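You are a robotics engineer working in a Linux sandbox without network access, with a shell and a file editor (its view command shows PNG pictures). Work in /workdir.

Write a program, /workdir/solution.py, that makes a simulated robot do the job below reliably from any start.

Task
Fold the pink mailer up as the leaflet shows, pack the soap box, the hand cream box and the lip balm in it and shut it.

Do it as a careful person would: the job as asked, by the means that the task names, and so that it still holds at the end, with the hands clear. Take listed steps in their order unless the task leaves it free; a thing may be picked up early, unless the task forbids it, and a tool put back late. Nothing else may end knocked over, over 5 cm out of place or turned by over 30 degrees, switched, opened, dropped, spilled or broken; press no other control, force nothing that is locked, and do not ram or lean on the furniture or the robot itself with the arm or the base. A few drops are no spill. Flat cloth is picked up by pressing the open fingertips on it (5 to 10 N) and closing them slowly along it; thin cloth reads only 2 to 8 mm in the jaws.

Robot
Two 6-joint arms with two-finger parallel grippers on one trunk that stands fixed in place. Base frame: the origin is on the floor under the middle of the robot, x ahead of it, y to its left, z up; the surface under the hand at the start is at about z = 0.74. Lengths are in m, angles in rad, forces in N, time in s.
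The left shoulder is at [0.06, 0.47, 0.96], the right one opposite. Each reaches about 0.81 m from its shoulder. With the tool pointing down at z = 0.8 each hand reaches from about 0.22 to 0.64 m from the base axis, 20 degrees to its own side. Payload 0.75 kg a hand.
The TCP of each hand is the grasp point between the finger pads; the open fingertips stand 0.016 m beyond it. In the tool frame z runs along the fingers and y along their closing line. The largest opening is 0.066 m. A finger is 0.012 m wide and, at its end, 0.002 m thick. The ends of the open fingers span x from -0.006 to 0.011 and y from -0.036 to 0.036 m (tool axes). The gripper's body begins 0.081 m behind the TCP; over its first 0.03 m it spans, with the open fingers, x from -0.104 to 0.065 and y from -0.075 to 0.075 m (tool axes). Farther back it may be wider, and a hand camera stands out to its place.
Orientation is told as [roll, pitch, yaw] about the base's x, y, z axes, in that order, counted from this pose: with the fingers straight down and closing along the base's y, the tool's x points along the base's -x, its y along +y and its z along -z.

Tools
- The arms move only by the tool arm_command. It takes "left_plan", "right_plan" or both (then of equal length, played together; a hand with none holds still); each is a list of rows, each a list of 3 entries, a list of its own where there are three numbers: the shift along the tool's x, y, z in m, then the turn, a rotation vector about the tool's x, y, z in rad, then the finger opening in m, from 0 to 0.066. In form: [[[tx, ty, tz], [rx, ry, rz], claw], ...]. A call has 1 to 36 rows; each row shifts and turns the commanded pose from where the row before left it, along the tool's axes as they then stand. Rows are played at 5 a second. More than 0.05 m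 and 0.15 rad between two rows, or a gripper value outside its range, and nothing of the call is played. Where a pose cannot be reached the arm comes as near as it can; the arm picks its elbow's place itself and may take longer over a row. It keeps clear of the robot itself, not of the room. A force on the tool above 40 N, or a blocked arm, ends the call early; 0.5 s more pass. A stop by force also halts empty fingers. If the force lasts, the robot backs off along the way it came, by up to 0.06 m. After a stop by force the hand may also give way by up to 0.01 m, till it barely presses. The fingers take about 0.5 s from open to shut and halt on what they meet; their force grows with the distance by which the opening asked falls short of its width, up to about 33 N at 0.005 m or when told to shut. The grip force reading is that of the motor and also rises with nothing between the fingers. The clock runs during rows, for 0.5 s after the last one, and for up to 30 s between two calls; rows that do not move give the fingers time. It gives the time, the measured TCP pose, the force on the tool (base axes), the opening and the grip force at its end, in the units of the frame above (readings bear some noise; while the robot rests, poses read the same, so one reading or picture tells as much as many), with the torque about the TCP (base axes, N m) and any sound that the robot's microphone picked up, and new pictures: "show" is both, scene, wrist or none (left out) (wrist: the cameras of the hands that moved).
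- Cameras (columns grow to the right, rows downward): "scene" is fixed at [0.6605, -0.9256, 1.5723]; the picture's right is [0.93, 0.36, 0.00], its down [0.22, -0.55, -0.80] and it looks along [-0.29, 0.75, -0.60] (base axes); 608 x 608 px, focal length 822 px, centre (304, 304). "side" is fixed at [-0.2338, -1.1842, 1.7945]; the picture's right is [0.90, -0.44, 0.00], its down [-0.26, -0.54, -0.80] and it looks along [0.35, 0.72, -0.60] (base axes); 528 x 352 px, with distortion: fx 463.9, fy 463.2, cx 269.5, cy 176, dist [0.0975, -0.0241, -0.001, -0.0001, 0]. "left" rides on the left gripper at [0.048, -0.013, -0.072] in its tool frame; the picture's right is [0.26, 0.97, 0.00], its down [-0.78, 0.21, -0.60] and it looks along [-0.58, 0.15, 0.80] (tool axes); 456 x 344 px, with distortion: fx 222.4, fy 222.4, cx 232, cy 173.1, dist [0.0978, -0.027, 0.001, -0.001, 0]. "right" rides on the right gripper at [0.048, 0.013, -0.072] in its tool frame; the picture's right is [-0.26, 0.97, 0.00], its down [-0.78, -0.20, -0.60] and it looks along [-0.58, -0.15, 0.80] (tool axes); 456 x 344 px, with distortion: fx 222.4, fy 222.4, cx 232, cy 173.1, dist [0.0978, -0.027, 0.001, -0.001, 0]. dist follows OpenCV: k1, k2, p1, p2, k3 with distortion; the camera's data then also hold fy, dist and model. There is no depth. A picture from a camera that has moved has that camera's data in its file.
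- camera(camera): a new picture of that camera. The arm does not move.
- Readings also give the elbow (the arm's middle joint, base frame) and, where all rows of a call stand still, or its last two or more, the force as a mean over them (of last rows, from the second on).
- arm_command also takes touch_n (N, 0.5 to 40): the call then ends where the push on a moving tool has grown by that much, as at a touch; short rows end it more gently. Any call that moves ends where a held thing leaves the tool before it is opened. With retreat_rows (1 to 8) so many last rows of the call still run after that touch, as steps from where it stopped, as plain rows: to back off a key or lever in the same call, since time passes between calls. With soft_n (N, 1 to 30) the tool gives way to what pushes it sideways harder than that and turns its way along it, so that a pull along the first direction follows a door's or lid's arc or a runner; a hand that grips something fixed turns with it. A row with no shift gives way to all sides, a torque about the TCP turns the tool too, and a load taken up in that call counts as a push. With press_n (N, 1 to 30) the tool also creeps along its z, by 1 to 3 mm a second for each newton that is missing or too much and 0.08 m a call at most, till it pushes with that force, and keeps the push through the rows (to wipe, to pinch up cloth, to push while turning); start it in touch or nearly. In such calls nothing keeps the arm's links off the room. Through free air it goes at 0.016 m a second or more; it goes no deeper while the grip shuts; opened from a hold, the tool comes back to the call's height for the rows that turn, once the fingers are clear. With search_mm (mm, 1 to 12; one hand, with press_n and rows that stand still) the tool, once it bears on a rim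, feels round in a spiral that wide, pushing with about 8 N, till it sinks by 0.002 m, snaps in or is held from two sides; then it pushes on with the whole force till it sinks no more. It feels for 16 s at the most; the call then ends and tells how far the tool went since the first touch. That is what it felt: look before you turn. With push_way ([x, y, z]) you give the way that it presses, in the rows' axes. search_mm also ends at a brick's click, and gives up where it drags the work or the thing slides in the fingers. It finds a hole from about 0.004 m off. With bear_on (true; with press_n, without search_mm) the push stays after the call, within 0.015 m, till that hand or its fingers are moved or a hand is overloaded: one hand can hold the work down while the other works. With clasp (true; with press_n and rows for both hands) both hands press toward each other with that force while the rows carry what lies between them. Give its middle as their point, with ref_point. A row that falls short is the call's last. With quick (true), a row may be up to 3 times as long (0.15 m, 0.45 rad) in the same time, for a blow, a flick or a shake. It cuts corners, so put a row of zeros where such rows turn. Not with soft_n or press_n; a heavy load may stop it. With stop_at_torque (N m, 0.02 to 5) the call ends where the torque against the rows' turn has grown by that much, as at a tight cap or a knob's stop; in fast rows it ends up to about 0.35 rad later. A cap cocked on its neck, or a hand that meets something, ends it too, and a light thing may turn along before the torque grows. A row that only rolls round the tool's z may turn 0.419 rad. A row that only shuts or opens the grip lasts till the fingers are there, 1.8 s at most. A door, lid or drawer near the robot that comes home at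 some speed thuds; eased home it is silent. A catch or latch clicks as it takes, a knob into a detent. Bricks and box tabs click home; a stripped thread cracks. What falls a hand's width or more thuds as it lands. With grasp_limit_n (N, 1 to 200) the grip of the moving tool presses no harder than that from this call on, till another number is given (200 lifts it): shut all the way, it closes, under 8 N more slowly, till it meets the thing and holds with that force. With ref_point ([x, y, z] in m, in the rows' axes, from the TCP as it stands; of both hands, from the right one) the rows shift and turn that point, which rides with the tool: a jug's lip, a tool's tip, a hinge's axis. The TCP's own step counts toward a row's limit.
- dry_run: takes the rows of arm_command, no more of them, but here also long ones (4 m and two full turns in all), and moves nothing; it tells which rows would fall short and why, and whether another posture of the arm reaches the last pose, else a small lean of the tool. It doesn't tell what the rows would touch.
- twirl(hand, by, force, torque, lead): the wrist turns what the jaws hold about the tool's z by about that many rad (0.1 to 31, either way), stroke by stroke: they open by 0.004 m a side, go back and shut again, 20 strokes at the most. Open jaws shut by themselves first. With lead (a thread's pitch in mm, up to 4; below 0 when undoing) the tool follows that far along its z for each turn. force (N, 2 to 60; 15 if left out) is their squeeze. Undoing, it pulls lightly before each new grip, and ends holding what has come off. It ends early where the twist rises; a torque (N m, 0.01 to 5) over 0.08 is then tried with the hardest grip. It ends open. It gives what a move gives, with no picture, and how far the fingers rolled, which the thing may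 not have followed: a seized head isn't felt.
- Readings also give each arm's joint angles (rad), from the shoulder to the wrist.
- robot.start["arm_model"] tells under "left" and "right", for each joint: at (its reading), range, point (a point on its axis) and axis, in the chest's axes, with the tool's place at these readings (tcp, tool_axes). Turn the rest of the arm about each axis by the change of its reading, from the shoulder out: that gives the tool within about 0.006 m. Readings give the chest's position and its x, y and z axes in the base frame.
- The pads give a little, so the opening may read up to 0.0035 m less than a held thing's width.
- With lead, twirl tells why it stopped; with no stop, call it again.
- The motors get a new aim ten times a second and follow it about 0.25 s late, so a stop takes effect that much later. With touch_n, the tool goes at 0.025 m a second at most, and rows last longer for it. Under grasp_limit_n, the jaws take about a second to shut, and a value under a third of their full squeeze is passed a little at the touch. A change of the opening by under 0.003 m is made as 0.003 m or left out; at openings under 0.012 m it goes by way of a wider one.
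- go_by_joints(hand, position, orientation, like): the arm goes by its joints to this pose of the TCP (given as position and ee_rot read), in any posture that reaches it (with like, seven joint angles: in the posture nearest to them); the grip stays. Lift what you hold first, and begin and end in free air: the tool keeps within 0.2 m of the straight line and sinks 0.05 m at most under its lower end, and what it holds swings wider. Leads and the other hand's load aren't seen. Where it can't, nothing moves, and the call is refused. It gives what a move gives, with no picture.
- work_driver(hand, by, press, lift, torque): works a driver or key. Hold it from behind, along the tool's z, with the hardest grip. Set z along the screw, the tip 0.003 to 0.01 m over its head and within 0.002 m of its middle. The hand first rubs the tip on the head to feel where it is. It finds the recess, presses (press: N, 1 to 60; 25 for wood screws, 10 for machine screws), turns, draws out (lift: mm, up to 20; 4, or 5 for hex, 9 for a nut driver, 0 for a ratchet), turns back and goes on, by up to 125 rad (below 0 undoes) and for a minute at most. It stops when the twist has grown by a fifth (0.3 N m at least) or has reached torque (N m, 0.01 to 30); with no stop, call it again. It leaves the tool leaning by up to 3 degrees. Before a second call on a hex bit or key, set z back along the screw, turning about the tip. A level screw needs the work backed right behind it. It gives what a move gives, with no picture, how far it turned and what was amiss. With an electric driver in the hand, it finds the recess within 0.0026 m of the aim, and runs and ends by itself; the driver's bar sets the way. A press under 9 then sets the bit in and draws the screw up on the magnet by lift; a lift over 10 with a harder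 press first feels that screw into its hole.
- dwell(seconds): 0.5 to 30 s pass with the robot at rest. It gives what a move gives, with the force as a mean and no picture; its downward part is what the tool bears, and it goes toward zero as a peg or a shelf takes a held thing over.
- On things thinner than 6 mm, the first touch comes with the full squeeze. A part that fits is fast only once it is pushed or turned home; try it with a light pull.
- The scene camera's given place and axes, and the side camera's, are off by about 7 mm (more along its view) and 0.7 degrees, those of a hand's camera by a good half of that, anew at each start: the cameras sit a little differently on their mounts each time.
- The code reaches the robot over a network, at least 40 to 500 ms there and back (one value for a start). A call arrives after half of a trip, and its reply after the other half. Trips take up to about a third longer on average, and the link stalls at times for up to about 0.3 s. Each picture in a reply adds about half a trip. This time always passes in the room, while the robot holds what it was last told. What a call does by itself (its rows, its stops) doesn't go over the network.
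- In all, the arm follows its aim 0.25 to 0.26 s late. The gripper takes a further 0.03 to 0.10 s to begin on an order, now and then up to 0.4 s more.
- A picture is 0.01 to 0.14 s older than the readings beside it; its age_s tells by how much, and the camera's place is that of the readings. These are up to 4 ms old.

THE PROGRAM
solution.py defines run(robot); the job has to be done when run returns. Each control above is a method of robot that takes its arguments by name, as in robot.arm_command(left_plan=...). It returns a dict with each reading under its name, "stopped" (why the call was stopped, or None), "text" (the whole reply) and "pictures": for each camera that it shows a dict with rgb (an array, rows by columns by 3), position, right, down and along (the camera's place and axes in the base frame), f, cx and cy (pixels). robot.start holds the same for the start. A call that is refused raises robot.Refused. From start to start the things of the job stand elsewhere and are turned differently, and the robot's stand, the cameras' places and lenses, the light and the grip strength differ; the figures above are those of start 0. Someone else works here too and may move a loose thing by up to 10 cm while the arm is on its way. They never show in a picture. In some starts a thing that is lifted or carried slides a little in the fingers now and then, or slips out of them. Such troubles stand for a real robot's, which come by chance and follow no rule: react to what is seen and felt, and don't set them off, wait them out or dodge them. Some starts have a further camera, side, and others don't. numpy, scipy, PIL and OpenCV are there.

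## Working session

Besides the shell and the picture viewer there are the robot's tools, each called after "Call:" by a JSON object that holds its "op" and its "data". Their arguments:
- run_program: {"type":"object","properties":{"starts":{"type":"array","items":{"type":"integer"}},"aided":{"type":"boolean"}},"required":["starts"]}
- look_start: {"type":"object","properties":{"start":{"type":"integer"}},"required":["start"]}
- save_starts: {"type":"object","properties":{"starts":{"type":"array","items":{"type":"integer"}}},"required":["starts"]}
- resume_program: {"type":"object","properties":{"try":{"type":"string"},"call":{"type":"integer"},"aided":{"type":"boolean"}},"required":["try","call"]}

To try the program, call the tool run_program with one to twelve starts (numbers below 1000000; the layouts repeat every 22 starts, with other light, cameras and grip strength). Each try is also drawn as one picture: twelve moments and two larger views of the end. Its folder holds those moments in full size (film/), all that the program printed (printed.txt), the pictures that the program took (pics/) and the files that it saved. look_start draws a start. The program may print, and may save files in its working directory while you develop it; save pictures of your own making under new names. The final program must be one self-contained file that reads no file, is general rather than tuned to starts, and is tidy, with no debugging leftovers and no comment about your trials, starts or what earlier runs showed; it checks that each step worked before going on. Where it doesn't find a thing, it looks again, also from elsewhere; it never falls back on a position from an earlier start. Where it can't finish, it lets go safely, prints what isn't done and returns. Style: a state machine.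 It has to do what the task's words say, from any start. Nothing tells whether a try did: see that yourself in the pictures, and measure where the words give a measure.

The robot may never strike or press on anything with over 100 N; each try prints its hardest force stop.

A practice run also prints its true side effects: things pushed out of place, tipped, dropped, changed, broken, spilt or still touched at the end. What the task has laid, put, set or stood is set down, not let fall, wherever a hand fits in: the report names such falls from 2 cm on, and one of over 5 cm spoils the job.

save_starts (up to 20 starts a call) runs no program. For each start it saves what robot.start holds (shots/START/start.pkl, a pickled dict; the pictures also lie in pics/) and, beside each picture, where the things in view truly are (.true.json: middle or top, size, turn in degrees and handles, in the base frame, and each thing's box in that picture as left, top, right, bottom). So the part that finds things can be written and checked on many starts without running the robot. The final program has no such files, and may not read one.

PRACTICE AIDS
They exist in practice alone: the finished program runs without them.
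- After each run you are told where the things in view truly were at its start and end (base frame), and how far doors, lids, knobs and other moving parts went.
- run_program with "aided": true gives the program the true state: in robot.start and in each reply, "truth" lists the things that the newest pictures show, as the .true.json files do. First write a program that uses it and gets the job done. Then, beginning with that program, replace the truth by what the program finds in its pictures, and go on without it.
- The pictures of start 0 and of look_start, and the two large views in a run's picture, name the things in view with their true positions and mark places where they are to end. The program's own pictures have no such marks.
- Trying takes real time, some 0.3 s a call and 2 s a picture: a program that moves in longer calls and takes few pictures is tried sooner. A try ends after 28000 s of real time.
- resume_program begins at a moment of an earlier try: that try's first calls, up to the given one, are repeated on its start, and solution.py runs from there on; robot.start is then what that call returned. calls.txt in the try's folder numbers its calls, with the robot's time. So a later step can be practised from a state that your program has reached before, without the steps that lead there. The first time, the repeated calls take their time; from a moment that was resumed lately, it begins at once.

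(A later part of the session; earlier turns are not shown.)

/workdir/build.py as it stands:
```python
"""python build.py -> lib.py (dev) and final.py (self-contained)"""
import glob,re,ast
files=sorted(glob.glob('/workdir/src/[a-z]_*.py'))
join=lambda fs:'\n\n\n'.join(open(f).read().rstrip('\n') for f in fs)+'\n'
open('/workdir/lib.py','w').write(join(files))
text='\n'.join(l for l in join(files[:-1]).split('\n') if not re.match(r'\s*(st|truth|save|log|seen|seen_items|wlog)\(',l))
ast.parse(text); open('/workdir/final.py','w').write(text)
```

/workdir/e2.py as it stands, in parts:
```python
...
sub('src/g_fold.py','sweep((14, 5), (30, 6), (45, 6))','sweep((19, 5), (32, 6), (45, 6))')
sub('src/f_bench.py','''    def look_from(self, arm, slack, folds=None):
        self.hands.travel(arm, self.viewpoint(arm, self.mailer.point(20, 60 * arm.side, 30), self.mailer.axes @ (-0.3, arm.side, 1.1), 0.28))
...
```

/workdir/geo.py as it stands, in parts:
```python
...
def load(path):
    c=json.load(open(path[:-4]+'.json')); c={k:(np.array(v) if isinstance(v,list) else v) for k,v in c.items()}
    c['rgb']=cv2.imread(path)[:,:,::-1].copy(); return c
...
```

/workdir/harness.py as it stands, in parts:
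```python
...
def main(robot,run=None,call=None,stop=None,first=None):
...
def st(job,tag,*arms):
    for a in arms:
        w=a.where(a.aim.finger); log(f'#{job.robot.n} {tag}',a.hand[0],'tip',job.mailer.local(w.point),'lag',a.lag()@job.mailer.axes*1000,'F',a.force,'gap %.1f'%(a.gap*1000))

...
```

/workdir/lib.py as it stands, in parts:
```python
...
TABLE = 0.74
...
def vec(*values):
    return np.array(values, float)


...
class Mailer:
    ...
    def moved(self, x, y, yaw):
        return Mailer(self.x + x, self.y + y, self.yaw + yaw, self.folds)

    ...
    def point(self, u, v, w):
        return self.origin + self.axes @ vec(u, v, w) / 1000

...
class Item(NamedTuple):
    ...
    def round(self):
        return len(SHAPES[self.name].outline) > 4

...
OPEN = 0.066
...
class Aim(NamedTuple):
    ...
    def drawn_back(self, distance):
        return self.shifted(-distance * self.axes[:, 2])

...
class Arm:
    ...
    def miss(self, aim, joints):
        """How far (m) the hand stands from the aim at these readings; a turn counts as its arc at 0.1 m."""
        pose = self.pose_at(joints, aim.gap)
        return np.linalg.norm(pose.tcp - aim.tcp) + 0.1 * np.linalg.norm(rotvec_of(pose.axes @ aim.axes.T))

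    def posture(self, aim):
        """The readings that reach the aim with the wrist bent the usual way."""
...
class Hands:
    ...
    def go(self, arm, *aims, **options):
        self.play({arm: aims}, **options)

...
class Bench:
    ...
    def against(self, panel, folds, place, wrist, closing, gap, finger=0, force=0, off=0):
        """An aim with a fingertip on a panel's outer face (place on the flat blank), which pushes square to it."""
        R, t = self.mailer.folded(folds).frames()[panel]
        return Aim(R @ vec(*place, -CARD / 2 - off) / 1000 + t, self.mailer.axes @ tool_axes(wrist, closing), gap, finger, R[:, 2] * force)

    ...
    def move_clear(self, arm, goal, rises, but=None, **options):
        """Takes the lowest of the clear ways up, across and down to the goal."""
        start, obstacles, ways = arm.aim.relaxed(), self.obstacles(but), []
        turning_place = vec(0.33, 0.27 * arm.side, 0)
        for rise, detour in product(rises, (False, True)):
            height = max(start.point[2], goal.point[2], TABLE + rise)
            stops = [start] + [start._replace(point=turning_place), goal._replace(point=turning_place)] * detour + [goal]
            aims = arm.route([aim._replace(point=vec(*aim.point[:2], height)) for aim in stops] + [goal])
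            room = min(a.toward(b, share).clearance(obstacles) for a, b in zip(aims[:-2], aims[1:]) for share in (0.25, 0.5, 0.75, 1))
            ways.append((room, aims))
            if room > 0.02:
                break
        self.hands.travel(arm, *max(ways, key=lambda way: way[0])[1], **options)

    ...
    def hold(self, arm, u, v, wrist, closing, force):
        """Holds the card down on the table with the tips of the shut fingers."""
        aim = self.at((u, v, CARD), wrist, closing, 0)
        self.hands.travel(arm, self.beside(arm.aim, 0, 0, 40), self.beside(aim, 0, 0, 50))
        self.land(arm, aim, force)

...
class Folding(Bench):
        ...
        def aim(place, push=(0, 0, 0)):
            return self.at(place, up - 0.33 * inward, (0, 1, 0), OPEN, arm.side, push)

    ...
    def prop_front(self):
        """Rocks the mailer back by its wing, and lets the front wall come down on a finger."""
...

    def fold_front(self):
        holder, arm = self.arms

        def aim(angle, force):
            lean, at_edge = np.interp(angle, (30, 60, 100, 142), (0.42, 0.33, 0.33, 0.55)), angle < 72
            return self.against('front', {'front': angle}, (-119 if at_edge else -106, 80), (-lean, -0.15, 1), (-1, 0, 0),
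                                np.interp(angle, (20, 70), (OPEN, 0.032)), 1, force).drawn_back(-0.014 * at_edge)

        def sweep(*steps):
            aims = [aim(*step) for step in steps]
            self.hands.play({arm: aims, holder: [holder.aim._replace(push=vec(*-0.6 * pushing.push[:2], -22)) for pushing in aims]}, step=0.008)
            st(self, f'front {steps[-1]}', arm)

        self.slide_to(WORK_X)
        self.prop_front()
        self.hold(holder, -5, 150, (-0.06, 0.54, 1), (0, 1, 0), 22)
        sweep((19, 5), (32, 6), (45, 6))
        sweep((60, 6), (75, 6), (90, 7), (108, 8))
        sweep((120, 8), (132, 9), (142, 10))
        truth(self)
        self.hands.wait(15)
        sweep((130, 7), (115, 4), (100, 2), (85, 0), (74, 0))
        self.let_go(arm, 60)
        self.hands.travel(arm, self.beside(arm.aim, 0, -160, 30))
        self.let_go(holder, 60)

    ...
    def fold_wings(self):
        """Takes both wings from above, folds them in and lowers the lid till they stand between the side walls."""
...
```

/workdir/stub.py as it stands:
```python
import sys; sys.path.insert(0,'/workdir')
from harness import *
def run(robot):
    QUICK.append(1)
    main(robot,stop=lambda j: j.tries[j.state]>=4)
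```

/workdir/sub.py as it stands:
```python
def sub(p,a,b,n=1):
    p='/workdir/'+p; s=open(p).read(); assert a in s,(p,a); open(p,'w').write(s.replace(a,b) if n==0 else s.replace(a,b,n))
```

```bash
cd /workdir && ls runs | cut -c1-3 | uniq -c | tail -22 | tr '\n' ' '; echo; for r in 07 08 09; do grep -H "front (45, 6)" runs/$r*/log.txt | sed 's/runs.//; s/.log.txt//; s/   */ /g; s/\[ /[/g; s/front (45, 6) r//; s/gap.*//' ; done | tail -50
```

```text
      1 071       1 072       1 073       1 074       1 075       1 076       1 077       1 078       4 079       1 080       8 081       1 082      12 083      12 084      10 085       4 086       1 087       1 088       1 089       1 090       1 091      12 092 
081_start20:#278  tip [-103.5 81.8 27.8] lag [6.1 -0.6 3.7] F [-7.3 -6.5 -1.4] 
081_start21:#232  tip [-77.1 75.9 36.7] lag [-20.1 6.4 -5.7] F [-0.1 0.8 -0.5] 
081_start21:#279  tip [-98.2 80.5 25.1] lag [0.9 0.8 6.4] F [-4. -0.1 -3.3] 
081_start3:#227  tip [-105.9 81.9 22.5] lag [8.2 -0.7 8.8] F [-5.8 -2.1 -3.1] 
081_start5:#207  tip [-105. 80.9 24.5] lag [7.8 0.1 7.1] F [-5.4 -2.7 -2.7] 
081_start6:#232  tip [-108.4 84.1 23.3] lag [10.8 -3.1 8.2] F [-6.8 -2.1 -2.1] 
083_start23:#215  tip [-106.1 81.2 20.3] lag [7.6 -0.1 10.9] F [-6.6 -0.8 -2.7] 
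083_start26:#254  tip [-104.6 81.3 22.6] lag [7.1 -0.2 8.9] F [-4.4 1.5 -3.5] 
083_start29:#240  tip [-105.2 81.3 21.8] lag [7. -0.1 9.4] F [-6.2 -0.5 -3.5] 
083_start30:#236  tip [-105.6 81.4 21.8] lag [7.6 -0.3 9.5] F [-7. -2.7 -1.5] 
083_start31:#272  tip [-98.4 80.7 24.4] lag [1.4 0.7 7.1] F [-4.5 0.7 -3.2] 
083_start32:#273  tip [-101.7 81.2 21.7] lag [3.7 0.2 9.5] F [-4.3 0. -4.3] 
083_start33:#270  tip [-78.3 74.9 29.6] lag [-18.9 7.1 1.4] F [-0.3 -1.1 -1.7] 
083_start33:#317  tip [-103.7 79.5 21.2] lag [6.3 1.5 10.3] F [-4. -1.5 -3.9] 
083_start34:#252  tip [-74.8 75.3 32.8] lag [-21.6 6.8 -1.5] F [-0.3 -0.4 -1.1] 
083_start34:#293  tip [-100.7 80.8 24.3] lag [3.3 0.4 7.2] F [-4.4 0. -2.2] 
083_start36:#218  tip [-106.4 82. 23.9] lag [9.3 -0.9 7.6] F [-5.9 -1.6 -3.5] 
083_start37:#223  tip [-105.8 79.7 21.3] lag [7.3 1.4 9.8] F [-6.5 -2.5 -3.9] 
083_start39:#215  tip [-100. 80.7 25.2] lag [2.7 0.5 6.3] F [-6.3 -4.1 -1.9] 
083_start41:#203  tip [-101.8 80.3 21.2] lag [4.8 0.8 10.3] F [-4.9 -1.2 -3.6] 
084_start42:#259  tip [-78.1 74.1 29.8] lag [-19.3 8. 1.3] F [0.4 0.2 -1.2] 
084_start42:#306  tip [-94.3 77.8 27.3] lag [-3.8 3.7 3.9] F [-2.9 0.1 -4.3] 
084_start43:#236  tip [-100.2 78.9 19.7] lag [2.9 2.2 11.9] F [-5.6 -1.1 -3.4] 
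084_start44:#244  tip [-106.7 81.3 20.8] lag [8.1 -0.1 10.2] F [-6.2 -2.8 -3.3] 
084_start46:#254  tip [-106.7 81.6 19.2] lag [8.3 -0.6 11.9] F [-5.2 -2.5 -2.9] 
084_start47:#241  tip [-104.6 84. 22.9] lag [6.1 -2.5 8.1] F [-5. -1.7 -2.6] 
084_start49:#210  tip [-105.6 81.6 23.3] lag [8.2 -0.5 8.1] F [-6.6 -3.2 -3.2] 
084_start50:#250  tip [-109.8 82.5 19.3] lag [12.5 -1.6 12.3] F [-8.1 -3.8 -3.8] 
084_start51:#254  tip [-105. 77.6 16.4] lag [6.4 3.2 14.7] F [-6.1 -0.2 -3.5] 
084_start55:#265  tip [-102. 77.8 16.5] lag [4. 3.1 14.9] F [-4.6 0.1 -4.4] 
084_start57:#199  tip [-103. 82.7 23.1] lag [5.9 -1.6 8.4] F [-6.1 -0.7 -3.6] 
084_start58:#255  tip [-104.1 82.7 24.6] lag [7.1 -1.4 6.9] F [-4.3 2.7 -3.7] 
084_start60:#280  tip [-102.9 81. 22.8] lag [5.7 0.1 8.7] F [-6.2 -4.9 -2.1] 
086_start103:#215  tip [-100.5 82.4 24.6] lag [3. -1.2 6.7] F [-5. -2.1 -4.2] 
086_start106:#227  tip [-106.2 79.5 13.4] lag [9. 1.1 18.2] F [-4.7 0.7 -4.8] 
086_start107:#226  tip [-101.8 79.2 19.2] lag [4.5 1.9 12.4] F [-4.7 0.3 -4.3] 
086_start120:#234  tip [-104.9 80.8 20. ] lag [8. 0.2 11.5] F [-5.3 0.1 -4.7] 
092_start130:#254  tip [-110.2 80.8 19. ] lag [12. -0.1 12.5] F [-7.9 -0.9 -3.4] 
092_start131:#425  tip [-77.3 76.4 32.4] lag [-20.1 5.8 -1.3] F [-0.4 -1.8 -1. ] 
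092_start132:#274  tip [-79.1 76.1 28.3] lag [-18.4 5.9 2.5] F [0. -0.8 -1.1] 
092_start132:#314  tip [-103.3 80.2 18.9] lag [5. 0.8 12.4] F [-5.5 -3.5 -4.1] 
092_start134:#255  tip [-106.4 81.4 21.3] lag [7.5 -0.4 9.6] F [-6.6 -2.5 -2.7] 
092_start137:#202  tip [-106.8 78.5 16.5] lag [9.2 2.4 15.1] F [-6.2 -1.1 -4.5] 
092_start138:#262  tip [-111.4 82.7 17.8] lag [13.8 -1.8 13.7] F [-6.6 -0.2 -3.5] 
092_start139:#230  tip [-103.5 81.1 19.4] lag [5.4 0.1 11.8] F [-5.8 -1.6 -4.4] 
092_start141:#246  tip [-103.7 80.9 23.8] lag [5.9 0.2 7.5] F [-6.6 -4.2 -2.3] 
092_start143:#247  tip [-105.3 80.1 17.1] lag [7.6 0.8 14.5] F [-5.8 -1. -3.1] 
092_start145:#231  tip [-105.4 80.6 22.7] lag [8. 0.5 8.7] F [-6.1 0.5 -3.6] 
092_start146:#255  tip [-106.3 83. 22.4] lag [9. -1.9 9.1] F [-4.8 -0.8 -3.9] 
092_start148:#253  tip [-101.2 82.3 27.6] lag [3.3 -0.7 3.6] F [-4.2 -2.3 -4.3] 
```

```bash
cd /workdir && cat > t42.py <<'E'
import pickle,harness,lib
from lib import *
j=pickle.load(open('runs/092_start139/ck_668.pkl','rb'))
np.set_printoptions(precision=3,suppress=True)
def travel(arm,*aims,**k):
    for a in aims:
        q=arm.posture(a); print(arm.hand,a.point,np.degrees(q).round(),round(arm.miss(a,q)*1e3))
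j.hands.travel=travel
j.hands.play=None
try: j.fold_wings()
except Exception as e: print(e)
E
python t42.py
```

```text
left [0.386 0.174 0.999] [ 42.  12.  84.   1.  77. -50.] 0
left [0.483 0.146 0.999] [ 32.  39.  42.  14.  97. -42.] 0
left [0.483 0.146 0.931] [ 32.  38.  57.  14.  84. -46.] 0
right [ 0.383 -0.152  0.997] [ 42.  15.  79.   5.  81. -49.] 0
right [ 0.44  -0.131  0.997] [ 36.  29.  59.  13.  89. -51.] 0
right [ 0.496 -0.111  0.997] [ 32.  50.  23.  21. 105. -50.] 10
right [ 0.496 -0.111  0.93 ] [ 32.  52.  32.  20.  99. -54.] 0
'NoneType' object is not callable
```

```bash
cd /workdir && python - <<'E'
from sub import sub
sub('src/f_bench.py','''            height = max(start.point[2], goal.point[2], TABLE + rise)
''','''            height = max(goal.point[2], TABLE + rise)
''')
sub('src/f_bench.py','''aim._replace(point=vec(*aim.point[:2], height)) for aim in stops]''','''aim._replace(point=vec(*aim.point[:2], max(aim.point[2], height))) for aim in stops]''')
E
python build.py; python t42.py; grep -n "move_clear" src/*.py; cat src/h_pack.py
cat > solution.py <<'E'
import sys; sys.path.insert(0,'/workdir')
from harness import *
import lib,harness
def run(robot):
    t0=harness.truth
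    def t(j,cams=('scene',),force=False):
        st(j,'at',*j.arms); return t0(j,('scene','right'),force)
    lib.truth=t
    def first(j):
        j.prop_front(); j.hold(j.left, -5, 150, (-0.06, 0.54, 1), (0, 1, 0), 22); t(j); raise Halt
    main(robot,'092_start132',243,first=first)
E
```

```text
left [0.386 0.174 0.999] [ 42.  12.  84.   1.  77. -50.] 0
left [0.483 0.146 0.94 ] [ 32.  38.  55.  14.  86. -46.] 0
left [0.483 0.146 0.931] [ 32.  38.  57.  14.  84. -46.] 0
right [ 0.383 -0.152  0.997] [ 42.  15.  79.   5.  81. -49.] 0
right [ 0.496 -0.111  0.94 ] [ 32.  52.  28.  21. 101. -53.] 0
right [ 0.496 -0.111  0.93 ] [ 32.  52.  32.  20.  99. -54.] 0
'NoneType' object is not callable
src/f_bench.py:48:    def move_clear(self, arm, goal, rises, but=None, **options):
src/g_fold.py:54:            self.move_clear(arm, aim(0.034).drawn_back(0.06), (0.1, 0.2, 0.3))
src/g_fold.py:424:            self.move_clear(arm, around[arm].drawn_back(0.06), (0.2, 0.28))
src/h_pack.py:67:        self.move_clear(arm, grasp.shifted(vec(0, 0, 0.06)), (0.1, 0.17, 0.25), name)
src/h_pack.py:146:            self.move_clear(arm, aim.shifted(vec(0, 0, 0.03)), (0.04, 0.1, 0.17), step=0.02)
src/h_pack.py:149:            self.move_clear(arm, self.parked(arm), (0.1, 0.25))
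src/h_pack.py:172:        self.move_clear(arm, Aim(self.mailer.point(0, first[1], 95), self.mailer.axes @ leaning(15), 0), (0.095, 0.17, 0.25))
src/i_job.py:130:                    self.move_clear(arm, self.parked(arm), (0.12, 0.25))
# ---------------------------------------------------------------- packing

# Where each item comes down in the box and where it is slid to (u, v); the cream pushes the soap aside to make room.
PLACES = {'soap box': [(4, -36)], 'hand cream box': [(1, 12), (3, -5)], 'lip balm': [(2, 44)]}


def leaning(pitch):
    """The tool's axes with its camera toward +x, its fingers closing along y and its wrist pitched back by so many degrees."""
    return tool_axes(ry(-pitch) @ (0, 0, 1), (0, -1, 0))


class Packing(Folding):
    """Finds the three items, clears them out of the way of the folding, and lays them in the box."""

    def __init__(self, robot):
        super().__init__(robot)
        self.fetched, self.packed = set(), set()
        self.fetched_by = self.right    # the arm that last went for an item

    def scan(self):
        """Looks over the table to both sides of the mailer, each time from a little elsewhere."""
        views, (dx, dy) = [], ((0, 0), (0.04, -0.07), (-0.03, 0.05), (0.07, 0))[self.attempt % 4]
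        for ahead, x, y in (0.42, -0.55, 0), (0.52, -0.25, -0.5), (0.34, 0.05, -0.5), (0.42, 0.05, 0.5):
            aims = {}
            for arm, lean in product(self.arms, (0.2, 0.6, 1)):
                aim = self.viewpoint(arm, vec(ahead + dx, (0.33 + dy) * arm.side, TABLE), (x * lean, y * lean * arm.side, 1), 0.37)
                if arm not in aims or aim.clearance(rim_points(self.mailer)) > 0.05:
                    aims[arm] = aim
            self.hands.travel_both(aims)
            views += [self.eyes.from_hand(arm) for arm in self.arms]
        self.hands.travel_both({arm: self.parked(arm) for arm in self.arms})
        views += self.eyes.from_room()
        found = {name: search_item(views, name, self.mailer) for name in SHAPES if name not in self.packed}
        if 'lip balm' in self.fetched - self.packed and not found['lip balm']:
            found['lip balm'] = search_upturned_tin(views)
        self.items = {name: item for name, item in found.items() if item}
        tall = (self.clutter[:, 2] > TABLE + 0.05) & (np.abs(self.clutter[:, 1] - WORK_Y) > 0.3)
        self.clutter = np.unique(np.vstack([self.clutter[tall], find_clutter(views, self.items.values())]), axis=0)
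        seen_items(self, views)

    def hand_for(self, item):
        return self.left if item.centre[1] > self.mailer.y else self.right

    def can_reach(self, arm, aim):
        return arm.reaches(aim) and arm.reaches(aim.shifted(vec(0, 0, 0.085)))

    def grasp_of(self, item, packing):
        """The best way to take the item from above, or None; for packing, only a way that also fits into the box."""
        arm, obstacles, ways = self.hand_for(item), self.obstacles(item.name), []
        headings = range(0, 360, 20) if item.round else (0, 180, 10, -10, 170, 190)
        for heading, pitch, roll, offset in product(headings, (15, 23, 7, 31, -3, -15, -27), (0, 6, -6, 13, -13), (0, 0.015, -0.015)):
            if not (packing and (pitch < -5 or abs(roll) > 6) or offset and (packing or item.round)):
                skew = 0 if item.round else abs((heading + 90) % 180 - 90)
                ways.append((abs(pitch - 15) / 10 + abs(roll) / 5 + skew / 9 + abs(offset) / 0.012, heading, pitch, roll, offset))
        gap = min(item.width + 0.022, OPEN)
        for margin, (_, heading, pitch, roll, offset) in product((0.02, 0.01), sorted(ways)):
            point = item.centre * (1, 1, 0) + item.axes[:, 0] * offset + (0, 0, TABLE + 0.0045 + gap / 2 * np.radians(abs(roll)))
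            aim = Aim(point, rz(item.yaw + heading) @ rx(roll) @ leaning(pitch), gap)
            if aim.clearance(obstacles) > margin and self.can_reach(arm, aim):
                return aim
        return None

    def pick(self, name, grasp):
        """Takes an item; gives how it lies in the hand: its centre and axes in the frame of the hand's aim."""
        item = self.items[name]
        arm = self.fetched_by = self.hand_for(item)
        self.move_clear(arm, grasp.shifted(vec(0, 0, 0.06)), (0.1, 0.17, 0.25), name)
        del self.items[name]
        self.fetched.add(name)
        found = fit_item(self.eyes.from_hand(arm), item, [0.01, 0.01, 0.002, 0.01, 0.01, 0.15])
        if found is None:
            raise Mishap(f'the {name} is not where it was')
        twist = rz(found.yaw - item.yaw)
        grasp = grasp._replace(point=vec(*(found.centre + twist @ (grasp.point - item.centre))[:2], grasp.point[2]), axes=twist @ grasp.axes)
        item = Item.lying(name, *found.centre[:2], found.yaw, item.upturned)
        self.hands.travel(arm, grasp.shifted(vec(0, 0, 0.022)), touch_n=14)
        self.hands.settle(arm)
        self.hands.go(arm, grasp, step=0.006)
        self.hands.go(arm, grasp._replace(gap=0), grasp_limit_n=8)
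        st(self, f'gripped {name}', arm)
        if not 0.012 < arm.gap < item.width + 0.008:
            raise Mishap(f'the fingers missed the {name}')
        self.hands.loaded, hand = arm, arm.where()
        self.carry(arm.aim.shifted(vec(0, 0, 0.03)), step=0.01)
        return item._replace(centre=(item.centre - hand.point) @ hand.axes * (1, 0, 1), axes=hand.axes.T @ item.axes)

    def carry(self, *aims, step):
        arm = self.hands.loaded
        self.hands.go(arm, *aims, step=step)
        if arm.gap < 0.01:
            raise Mishap('an item slipped out of the fingers')

    def look_at_load(self, held):
        """Measures anew how an item lies in the hand."""
        view, hand = self.eyes.from_hand(self.hands.loaded), self.hands.loaded.where()
        found = fit_item(view, held._replace(centre=hand.point + hand.axes @ held.centre, axes=hand.axes @ held.axes),
                         [0.005, 0.005 if held.round else 0.002, 0.002, 0.03, 0.1, 0.08])
        return held._replace(centre=(found.centre - hand.point) @ hand.axes, axes=hand.axes.T @ found.axes) if found else held

    def set_down(self, height):
        """Lowers the load till the fingertips are at that height, and lets go."""
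        arm = self.hands.loaded
        self.carry(arm.aim._replace(point=vec(*arm.aim.point[:2], height), push=vec(0, 0, -2)), step=0.006)
        st(self, 'set down', arm)
        self.hands.loaded = None
        self.withdraw(arm, arm.gap + 0.009, 0.1)

    def room_from_folding(self, item):
        """How far (m) an item lies from where the blank and the hand at its wing will pass."""
        start = self.mailer
        way = vec(self.flat_place() - start.x, WORK_Y - start.y, -start.yaw)
        places = [start.moved(*way * share) for share in (0.3, 0.6, 1)] + [Mailer(x, WORK_Y, 0) for x in (0.33, WORK_X, WORK_X + 0.015)]
        wing = [(x, WORK_Y + v, 0) for x in np.arange(0.4, 0.6, 0.01) for v in (0.16, 0.18)]
        points = np.vstack([wing] + [points_of(place) for place in places for points_of in (rim_points, face_points)])
        return KDTree(points[:, :2]).query(rim_points(item)[:, :2])[0].min()

    def in_the_way(self):
        return [name for name, item in self.items.items() if self.room_from_folding(item) < 0.045 or not self.grasp_of(item, True)]

    def free_spot(self, item, grasp):
        """The item, lying at a place that is clear and from which it can be packed, and the hand's aim there."""
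        arm, obstacles = self.hand_for(item), self.obstacles(item.name)
        others, spots = KDTree(obstacles[:, :2]), []
        for x, y in product(np.arange(0.27, 0.6, 0.02), np.arange(0.22, 0.44, 0.02) * arm.side):
            for turned in (0,) if item.round else (0, 30, -30, 60, -60, 90, -90):
                spot = Item.lying(item.name, x, y, item.yaw + turned)
                room = others.query(rim_points(spot)[::4, :2])[0].min()
                if room > 0.025:
                    spots.append((np.linalg.norm(spot.centre - item.centre) + abs(turned) / 1500 - 4 * min(room, 0.07), x, y, turned))
        for _, x, y, turned in sorted(spots):
            spot = Item.lying(item.name, x, y, item.yaw + turned, item.upturned)
            aim = Aim(spot.centre + rz(turned) @ (grasp.point - item.centre), rz(turned) @ grasp.axes, grasp.gap)
            if (aim.clearance(obstacles) > 0.025 and self.room_from_folding(spot) > 0.055 and self.can_reach(arm, aim)
                    and self.grasp_of(spot, True)):
                return spot, aim._replace(gap=0)
        return None

    def move_aside(self, name):
        """Lays an item at a free spot; tells whether there was one, and a way to take it."""
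        grasp = self.grasp_of(self.items[name], True) or self.grasp_of(self.items[name], False)
        plan = grasp and self.free_spot(self.items[name], grasp)
        if plan:
            (spot, aim), arm = plan, self.hand_for(self.items[name])
            log('   aside', name, spot.centre * 1000, spot.yaw)
            self.pick(name, grasp)
            self.move_clear(arm, aim.shifted(vec(0, 0, 0.03)), (0.04, 0.1, 0.17), step=0.02)
            self.set_down(aim.point[2] - 0.001)
            self.items[name] = spot
            self.move_clear(arm, self.parked(arm), (0.1, 0.25))
        return bool(plan)

    def find_again(self, name):
        """Looks for an item that was moved or fell; if it may lie close by the box, that is set farther off."""
        self.scan()
        if name not in self.items or abs(self.mailer.local(self.items[name].centre)[1]) < HALF_WIDTH + 85:
            self.set_box(WORK_Y - 0.08 * self.fetched_by.side)
            self.scan()
        if name not in self.items:
            raise Mishap(f'the {name} is not in sight')

    def pack(self, name):
        if name in self.items:
            self.set_box(WORK_Y)
        else:
            self.find_again(name)
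        arm, grasp = self.hand_for(self.items[name]), self.grasp_of(self.items[name], True)
        if grasp is None:
            if not self.move_aside(name):
                del self.items[name]
            raise Mishap(f'the {name} cannot be packed as it lay')
        held, (first, *_), (*_, last) = self.pick(name, grasp), PLACES[name], PLACES[name]
        self.move_clear(arm, Aim(self.mailer.point(0, first[1], 95), self.mailer.axes @ leaning(15), 0), (0.095, 0.17, 0.25))
        held = self.look_at_load(held)
        self.look([arm], 0.004)
        skew = 0 if held.round else (held._replace(axes=leaning(15) @ held.axes).yaw + 90) % 180 - 90
        axes = self.mailer.axes @ rz(-skew) @ leaning(15)

        def aim(u, v, rise):
            return Aim(self.mailer.point(u, v, CARD + rise + SHAPES[name].half[2] * 1000) - axes @ held.centre, axes, 0)

        for rise in 70, 25:
            self.carry(aim(*first, rise), step=0.012)
            self.hands.settle(arm)
        if first != last:
            self.carry(aim(*first, 4), aim(*last, 4), step=0.006)
            self.insist(arm, (1, 1, 0))
        self.set_down(aim(*last, -1).point[2])
```

Call:
{"op": "resume_program", "data": {"try": "092_start132", "call": 243, "aided": true}}

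```text
start 132: the program ran to its end; ended at 506 s after 36 calls; force stops 0; side effects: giveaway front is still touched; giveaway left side is still touched; picture: runs/093_start132/film.png
truly, at the start (base frame, m): pink mailer middle [0.309, 0.004, 0.741], turned -107.0 degrees; soap box middle [0.355, -0.297, 0.748], turned 45.0 degrees; pink mailer inside top [0.313, 0.003, 0.743], turned -107.0 degrees; hand cream box middle [0.53, -0.213, 0.748], turned -170.0 degrees; lip balm middle [0.413, 0.314, 0.748], turned 162.0 degrees; pink mailer left outer wall middle [0.347, 0.128, 0.741], turned to -0.0 degrees (shut 90.0, open 0.0); pink mailer left wall top middle [0.357, 0.162, 0.741], turned to 0.0 degrees (shut 90.0, open 0.0); pink mailer left front ear middle [0.261, 0.144, 0.741], turned to -0.0 degrees (shut 90.0, open 0.0); pink mailer left back ear middle [0.427, 0.094, 0.741], turned to 0.0 degrees (shut 90.0, open 0.0); pink mailer left inner wall middle [0.367, 0.195, 0.741], turned to 0.0 degrees (shut 90.0, open 0.0); pink mailer front wall middle [0.225, 0.029, 0.741], turned to 0.0 degrees (shut 90.0, open 0.0); pink mailer back wall middle [0.394, -0.022, 0.741], turned to -0.0 degrees (shut 90.0, open 0.0); pink mailer right back ear middle [0.357, -0.136, 0.741], turned to 0.0 degrees (shut 90.0, open 0.0); caddy handle middle [0.325, -0.455, 0.812], turned -180.0 degrees; pink mailer right inner wall middle [0.252, -0.187, 0.741], turned to 0.0 degrees (shut 90.0, open 0.0); pink mailer right lid wing middle [0.445, -0.152, 0.741], turned to 0.0 degrees (shut 90.0, open 0.0)
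truly, at the end (base frame, m): pink mailer middle [0.393, 0.018, 0.742], turned -89.0 degrees; soap box middle [0.351, -0.319, 0.748], turned 48.0 degrees; pink mailer inside top [0.397, 0.018, 0.743], turned -89.0 degrees; hand cream box middle [0.566, -0.241, 0.748], turned -168.0 degrees; lip balm middle [0.407, 0.34, 0.748], turned 162.0 degrees; pink mailer left wall top middle [0.389, 0.183, 0.742], turned to 1.6 degrees (shut 90.0, open 0.0); pink mailer left outer wall middle [0.39, 0.148, 0.741], turned to -0.1 degrees (shut 90.0, open 0.0); pink mailer left front ear middle [0.304, 0.136, 0.747], turned to 0.2 degrees (shut 90.0, open 0.0); pink mailer left inner wall middle [0.388, 0.217, 0.743], turned to 0.8 degrees (shut 90.0, open 0.0); pink mailer left back ear middle [0.457, 0.139, 0.77], turned to -1.0 degrees (shut 90.0, open 0.0); pink mailer front wall middle [0.306, 0.016, 0.747], turned to 10.4 degrees (shut 90.0, open 0.0); pink mailer left lid wing middle [0.491, 0.13, 0.851], turned to 9.7 degrees (shut 90.0, open 0.0); pink mailer back wall middle [0.46, 0.02, 0.771], turned to 70.6 degrees (shut 90.0, open 0.0); pink mailer right front ear middle [0.31, -0.104, 0.747], turned to 1.2 degrees (shut 90.0, open 0.0); pink mailer lid middle [0.497, 0.02, 0.849], turned to -9.3 degrees (shut 90.0, open 0.0); pink mailer right outer wall middle [0.396, -0.112, 0.742], turned to 0.2 degrees (shut 90.0, open 0.0)
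truly, parts that move: pink mailer left outer wall turns from 90 (shut) to 0 (open) degrees: -0 at the start, -3.3 to 1.3 on the way, -0.1 at the end; pink mailer left wall top turns from 90 (shut) to 0 (open) degrees: 0 at the start, 0 to 2.6 on the way, 1.6 at the end; pink mailer left front ear turns from 90 (shut) to 0 (open) degrees: -0 at the start, -0 to 0.2 on the way, 0.2 at the end; pink mailer left back ear turns from 90 (shut) to 0 (open) degrees: 0 at the start, -7.5 to 0.1 on the way, -1 at the end; pink mailer left inner wall turns from 90 (shut) to 0 (open) degrees: 0 at the start, 0 to 0.8 on the way, 0.8 at the end; pink mailer front wall turns from 90 (shut) to 0 (open) degrees: 0 at the start, 0 to 10.4 on the way, 10.4 at the end; pink mailer back wall turns from 90 (shut) to 0 (open) degrees: -0 at the start, -0 to 117.4 on the way, 70.6 at the end; pink mailer right back ear turns from 90 (shut) to 0 (open) degrees: 0 at the start, -1.1 to 1.2 on the way, -1.1 at the end
```

```bash
cd /workdir && cat runs/093_start132/log.txt | sed 's/   */ /g; s/\[ /[/g' | cut -c1-200; ls runs/093_start132/pics | tail -12
```

```text
#251 pinched l tip [77.4 97.1 87.9] lag [0.1 1.1 -0.6] F [-2.9 1. 1.9] gap 1.7
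 #255 SEEN 0.389 0.019 -0 share 0.85 n 1000 err 2 -0 -0|
#257 at l tip [110.4 96.8 76.8] lag [-0.8 2.2 -2.1] F [-2.9 1.5 2.5] gap 1.7
#257 at r tip [-125.9 78.9 75.9] lag [1.8 0.6 5.1] F [-0.7 -5. -0.1] gap 66.0
 #259 T: ([0.39, 0.019, 0.753], 0, 12) L.lid wing 9, L.back ear -1, lid -6, back 68, R.front ear 1
#267 at l tip [102.9 158.8 121.2] lag [1.6 0.6 5.6] F [2.8 -0.4 -1.1] gap 29.9
#267 at r tip [-112.5 82.7 -0.8] lag [-0.2 -0.3 0.3] F [-1.4 -2.2 9.3] gap 65.5
 #269 T: ([0.39, 0.018, 0.747], 1, 5) L.lid wing 10, L.back ear -1, lid -9, back 71, R.front ear 1
 land 3 [-2.7 1. -4.7] [-4. 4.5 11. ]
 borne 22 [0.2 -0.5 0. ] [4.4 -5.8 21.2]
#276 at l tip [-2.3 149.5 4.7] lag [0.2 -0.5 0. ] F [4.4 -5.8 21.2] gap 0.0
#276 at r tip [-112.5 82.7 -0.8] lag [-0.2 -0.3 0.3] F [-0.3 -2.6 8.7] gap 65.5
 #278 T: ([0.393, 0.018, 0.742], 1, 0) L.top 2, L.back ear -1, front 10, L.lid wing 10, back 71, R.front ear 1, lid -9
HALT
 #279 T: ([0.393, 0.018, 0.742], 1, 0) L.top 2, L.back ear -1, front 10, L.lid wing 10, back 71, R.front ear 1, lid -9
297_right.json
297_right.png
306_scene.json
306_scene.png
307_right.json
307_right.png
315_scene.json
315_scene.png
316_right.json
316_right.png
317_scene.json
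317_scene.png
```

```bash
cd /workdir && python - <<'E'
from sub import sub
sub('src/g_fold.py','''            return self.against('front', {'front': angle}, (-119 if at_edge else -106, 80), (-lean, -0.15, 1), (-1, 0, 0),
                                np.interp(angle, (20, 70), (OPEN, 0.032)), 1, force).drawn_back(-0.014 * at_edge)
''','''            square = self.against('front', {'front': angle}, (-119 if at_edge else -106, 80), (-lean, -0.15, 1), (-1, 0, 0),
                                  np.interp(angle, (20, 70), (OPEN, 0.032)), 1, force).drawn_back(-0.014 * at_edge)
            return square._replace(push=square.push + self.mailer.axes[:, 0] * np.interp(angle, (19, 45), (3.5, 0)))
''')
sub('src/g_fold.py','''        sweep((19, 5), (32, 6), (45, 6))
''','''        self.hands.go(arm, arm.aim._replace(push=self.mailer.axes @ (5, 0, -1)))
        sweep((19, 5), (32, 6), (45, 6))
''')
sub('src/g_fold.py','''    def fold_front(self):
''','''    def fold_front(self):
        """While the wall is low, the finger also pushes toward the crease, so that the edge does not slide down it."""
''')
E
python build.py
cat > solution.py <<'E'
import sys; sys.path.insert(0,'/workdir')
from harness import *
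import lib,harness
def run(robot):
    t0=harness.truth
    def t(j,cams=('scene',),force=False):
        st(j,'at',j.right); return t0(j,('scene','right'),force)
    lib.truth=t
    def first(j):
        lf=j.look_from
        def look_from(*a):
            lf(*a); j.mailer=j.mailer.moved(-.005,0,0)
        j.look_from=look_from
        h=j.hold
        def hold(*a): h(*a); t(j)
        j.hold=hold
        j.fold_front(); t(j); raise Halt
    main(robot,'092_start132',243,first=first)
E
```

```text
(no output)
```

Call:
{"op": "resume_program", "data": {"try": "092_start132", "call": 243, "aided": true}}

```text
start 132: the program ran to its end; ended at 535 s after 46 calls; force stops 0; side effects: none; picture: runs/094_start132/film.png
truly, at the start (base frame, m): pink mailer middle [0.309, 0.004, 0.741], turned -107.0 degrees; soap box middle [0.355, -0.297, 0.748], turned 45.0 degrees; pink mailer inside top [0.313, 0.003, 0.743], turned -107.0 degrees; hand cream box middle [0.53, -0.213, 0.748], turned -170.0 degrees; lip balm middle [0.413, 0.314, 0.748], turned 162.0 degrees; pink mailer left outer wall middle [0.347, 0.128, 0.741], turned to -0.0 degrees (shut 90.0, open 0.0); pink mailer left wall top middle [0.357, 0.162, 0.741], turned to 0.0 degrees (shut 90.0, open 0.0); pink mailer left front ear middle [0.261, 0.144, 0.741], turned to -0.0 degrees (shut 90.0, open 0.0); pink mailer left back ear middle [0.427, 0.094, 0.741], turned to 0.0 degrees (shut 90.0, open 0.0); pink mailer left inner wall middle [0.367, 0.195, 0.741], turned to 0.0 degrees (shut 90.0, open 0.0); pink mailer front wall middle [0.225, 0.029, 0.741], turned to 0.0 degrees (shut 90.0, open 0.0); pink mailer back wall middle [0.394, -0.022, 0.741], turned to -0.0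 degrees (shut 90.0, open 0.0); pink mailer right back ear middle [0.357, -0.136, 0.741], turned to 0.0 degrees (shut 90.0, open 0.0); caddy handle middle [0.325, -0.455, 0.812], turned -180.0 degrees; pink mailer right inner wall middle [0.252, -0.187, 0.741], turned to 0.0 degrees (shut 90.0, open 0.0); pink mailer right lid wing middle [0.445, -0.152, 0.741], turned to 0.0 degrees (shut 90.0, open 0.0)
truly, at the end (base frame, m): pink mailer middle [0.395, 0.016, 0.742], turned -88.0 degrees; soap box middle [0.351, -0.319, 0.748], turned 48.0 degrees; pink mailer inside top [0.399, 0.016, 0.743], turned -88.0 degrees; hand cream box middle [0.566, -0.241, 0.748], turned -168.0 degrees; lip balm middle [0.407, 0.34, 0.748], turned 162.0 degrees; pink mailer left wall top middle [0.389, 0.181, 0.742], turned to 1.3 degrees (shut 90.0, open 0.0); pink mailer left outer wall middle [0.39, 0.146, 0.741], turned to -0.0 degrees (shut 90.0, open 0.0); pink mailer left front ear middle [0.329, 0.134, 0.771], turned to -5.6 degrees (shut 90.0, open 0.0); pink mailer left inner wall middle [0.387, 0.215, 0.743], turned to 0.8 degrees (shut 90.0, open 0.0); pink mailer left back ear middle [0.458, 0.139, 0.77], turned to -1.0 degrees (shut 90.0, open 0.0); pink mailer left lid wing middle [0.494, 0.13, 0.85], turned to 9.7 degrees (shut 90.0, open 0.0); pink mailer right front ear middle [0.339, -0.106, 0.771], turned to -5.6 degrees (shut 90.0, open 0.0); pink mailer front wall middle [0.337, 0.014, 0.773], turned to 85.8 degrees (shut 90.0, open 0.0); pink mailer back wall middle [0.463, 0.019, 0.771], turned to 69.5 degrees (shut 90.0, open 0.0); pink mailer right outer wall middle [0.401, -0.114, 0.742], turned to 0.0 degrees (shut 90.0, open 0.0); pink mailer right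 lid wing middle [0.506, -0.09, 0.849], turned to 0.2 degrees (shut 90.0, open 0.0)
truly, parts that move: pink mailer left outer wall turns from 90 (shut) to 0 (open) degrees: -0 at the start, -3.3 to 1.6 on the way, -0 at the end; pink mailer left wall top turns from 90 (shut) to 0 (open) degrees: 0 at the start, 0 to 2.1 on the way, 1.3 at the end; pink mailer left front ear turns from 90 (shut) to 0 (open) degrees: -0 at the start, -16.8 to 0.2 on the way, -5.6 at the end; pink mailer left back ear turns from 90 (shut) to 0 (open) degrees: 0 at the start, -1.1 to 0 on the way, -1 at the end; pink mailer left inner wall turns from 90 (shut) to 0 (open) degrees: 0 at the start, 0 to 0.8 on the way, 0.8 at the end; pink mailer front wall turns from 90 (shut) to 0 (open) degrees: 0 at the start, 0 to 143.9 on the way, 85.8 at the end; pink mailer back wall turns from 90 (shut) to 0 (open) degrees: -0 at the start, -0 to 78.8 on the way, 69.5 at the end; pink mailer right back ear turns from 90 (shut) to 0 (open) degrees: 0 at the start, -1.1 to 0 on the way, -1 at the end
```

```bash
cd /workdir && cat runs/094_start132/log.txt | sed 's/   */ /g; s/\[ /[/g' | cut -c1-200
```

```text
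#251 pinched l tip [77.6 97.4 89.9] lag [-0.1 0.8 -2.6] F [-2.8 1.3 2.1] gap 1.7
 #255 SEEN 0.389 0.019 -1 share 0.88 n 981 err 2 -0 -1|
#257 at r tip [-125.4 78.9 77.2] lag [1.4 0.5 3.8] F [-0.9 -5. 1.1] gap 66.0
 #259 T: ([0.39, 0.018, 0.754], 0, 13) L.lid wing 9, L.back ear -1, lid -4, L.outer 2, back 67, R.front ear 1
#267 at r tip [-109.9 81.7 -0.1] lag [0.9 -0.8 0.2] F [-1.2 -4.6 12. ] gap 65.5
 #269 T: ([0.39, 0.017, 0.746], 1, 5) L.lid wing 10, L.back ear -1, lid -9, back 69, R.front ear 1
 land 1 [-1.8 1.2 -4.1] [-2.8 2.2 5.1]
 borne 22 [0.8 -0.2 1.4] [2.7 -3.3 19.9]
#273 at r tip [-109.8 81.7 -0.1] lag [0.9 -0.8 0.2] F [-1.2 -3.9 11.8] gap 65.3
 #275 T: ([0.391, 0.016, 0.742], 1, 0) L.top 2, L.outer -2, L.back ear -1, front 9, L.lid wing 10, back 70, R.front ear 1, lid -9
#277 front (45, 6) r tip [-99.4 81.1 22.4] lag [2. 0. 9.2] F [-4.3 1.1 -5.1] gap 49.9
#278 front (108, 8) r tip [-31. 76.4 48.1] lag [-12.1 3.4 0.5] F [-6.6 -3.9 0.9] gap 33.6
#279 front (142, 10) r tip [-10.6 76.1 33.7] lag [-8.1 3.7 -0.8] F [-6.1 -2.5 13. ] gap 33.1
#279 at r tip [-10.6 76.1 33.7] lag [-8.1 3.7 -0.8] F [-6.1 -2.5 13. ] gap 33.1
 #281 T: ([0.395, 0.017, 0.741], 2, 0) L.top 1, L.front ear -8, L.back ear -1, front 141, back 70, L.lid wing 10, lid -9, R.front ear -7
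#283 front (74, 0) r tip [-69.7 78.3 36.3] lag [-2.3 1.4 12.2] F [1.9 4.6 -1.6] gap 33.1
#286 at r tip [-71.9 -80. 134.8] lag [-0.2 -0.1 3.7] F [1. 1.5 -0.9] gap 33.1
 #288 T: ([0.395, 0.016, 0.742], 2, 0) L.top 1, L.front ear -6, L.back ear -1, L.lid wing 10, R.front ear -6, front 86, back 70
HALT
 #289 T: ([0.395, 0.016, 0.742], 2, 0) L.top 1, L.front ear -6, L.back ear -1, L.lid wing 10, R.front ear -6, front 86, back 70
```

```bash
cd /workdir && cp stub.py solution.py && python lint.py
```

```text
undefined {'trouble'}
1954 lines; >130: 44 max 161
```

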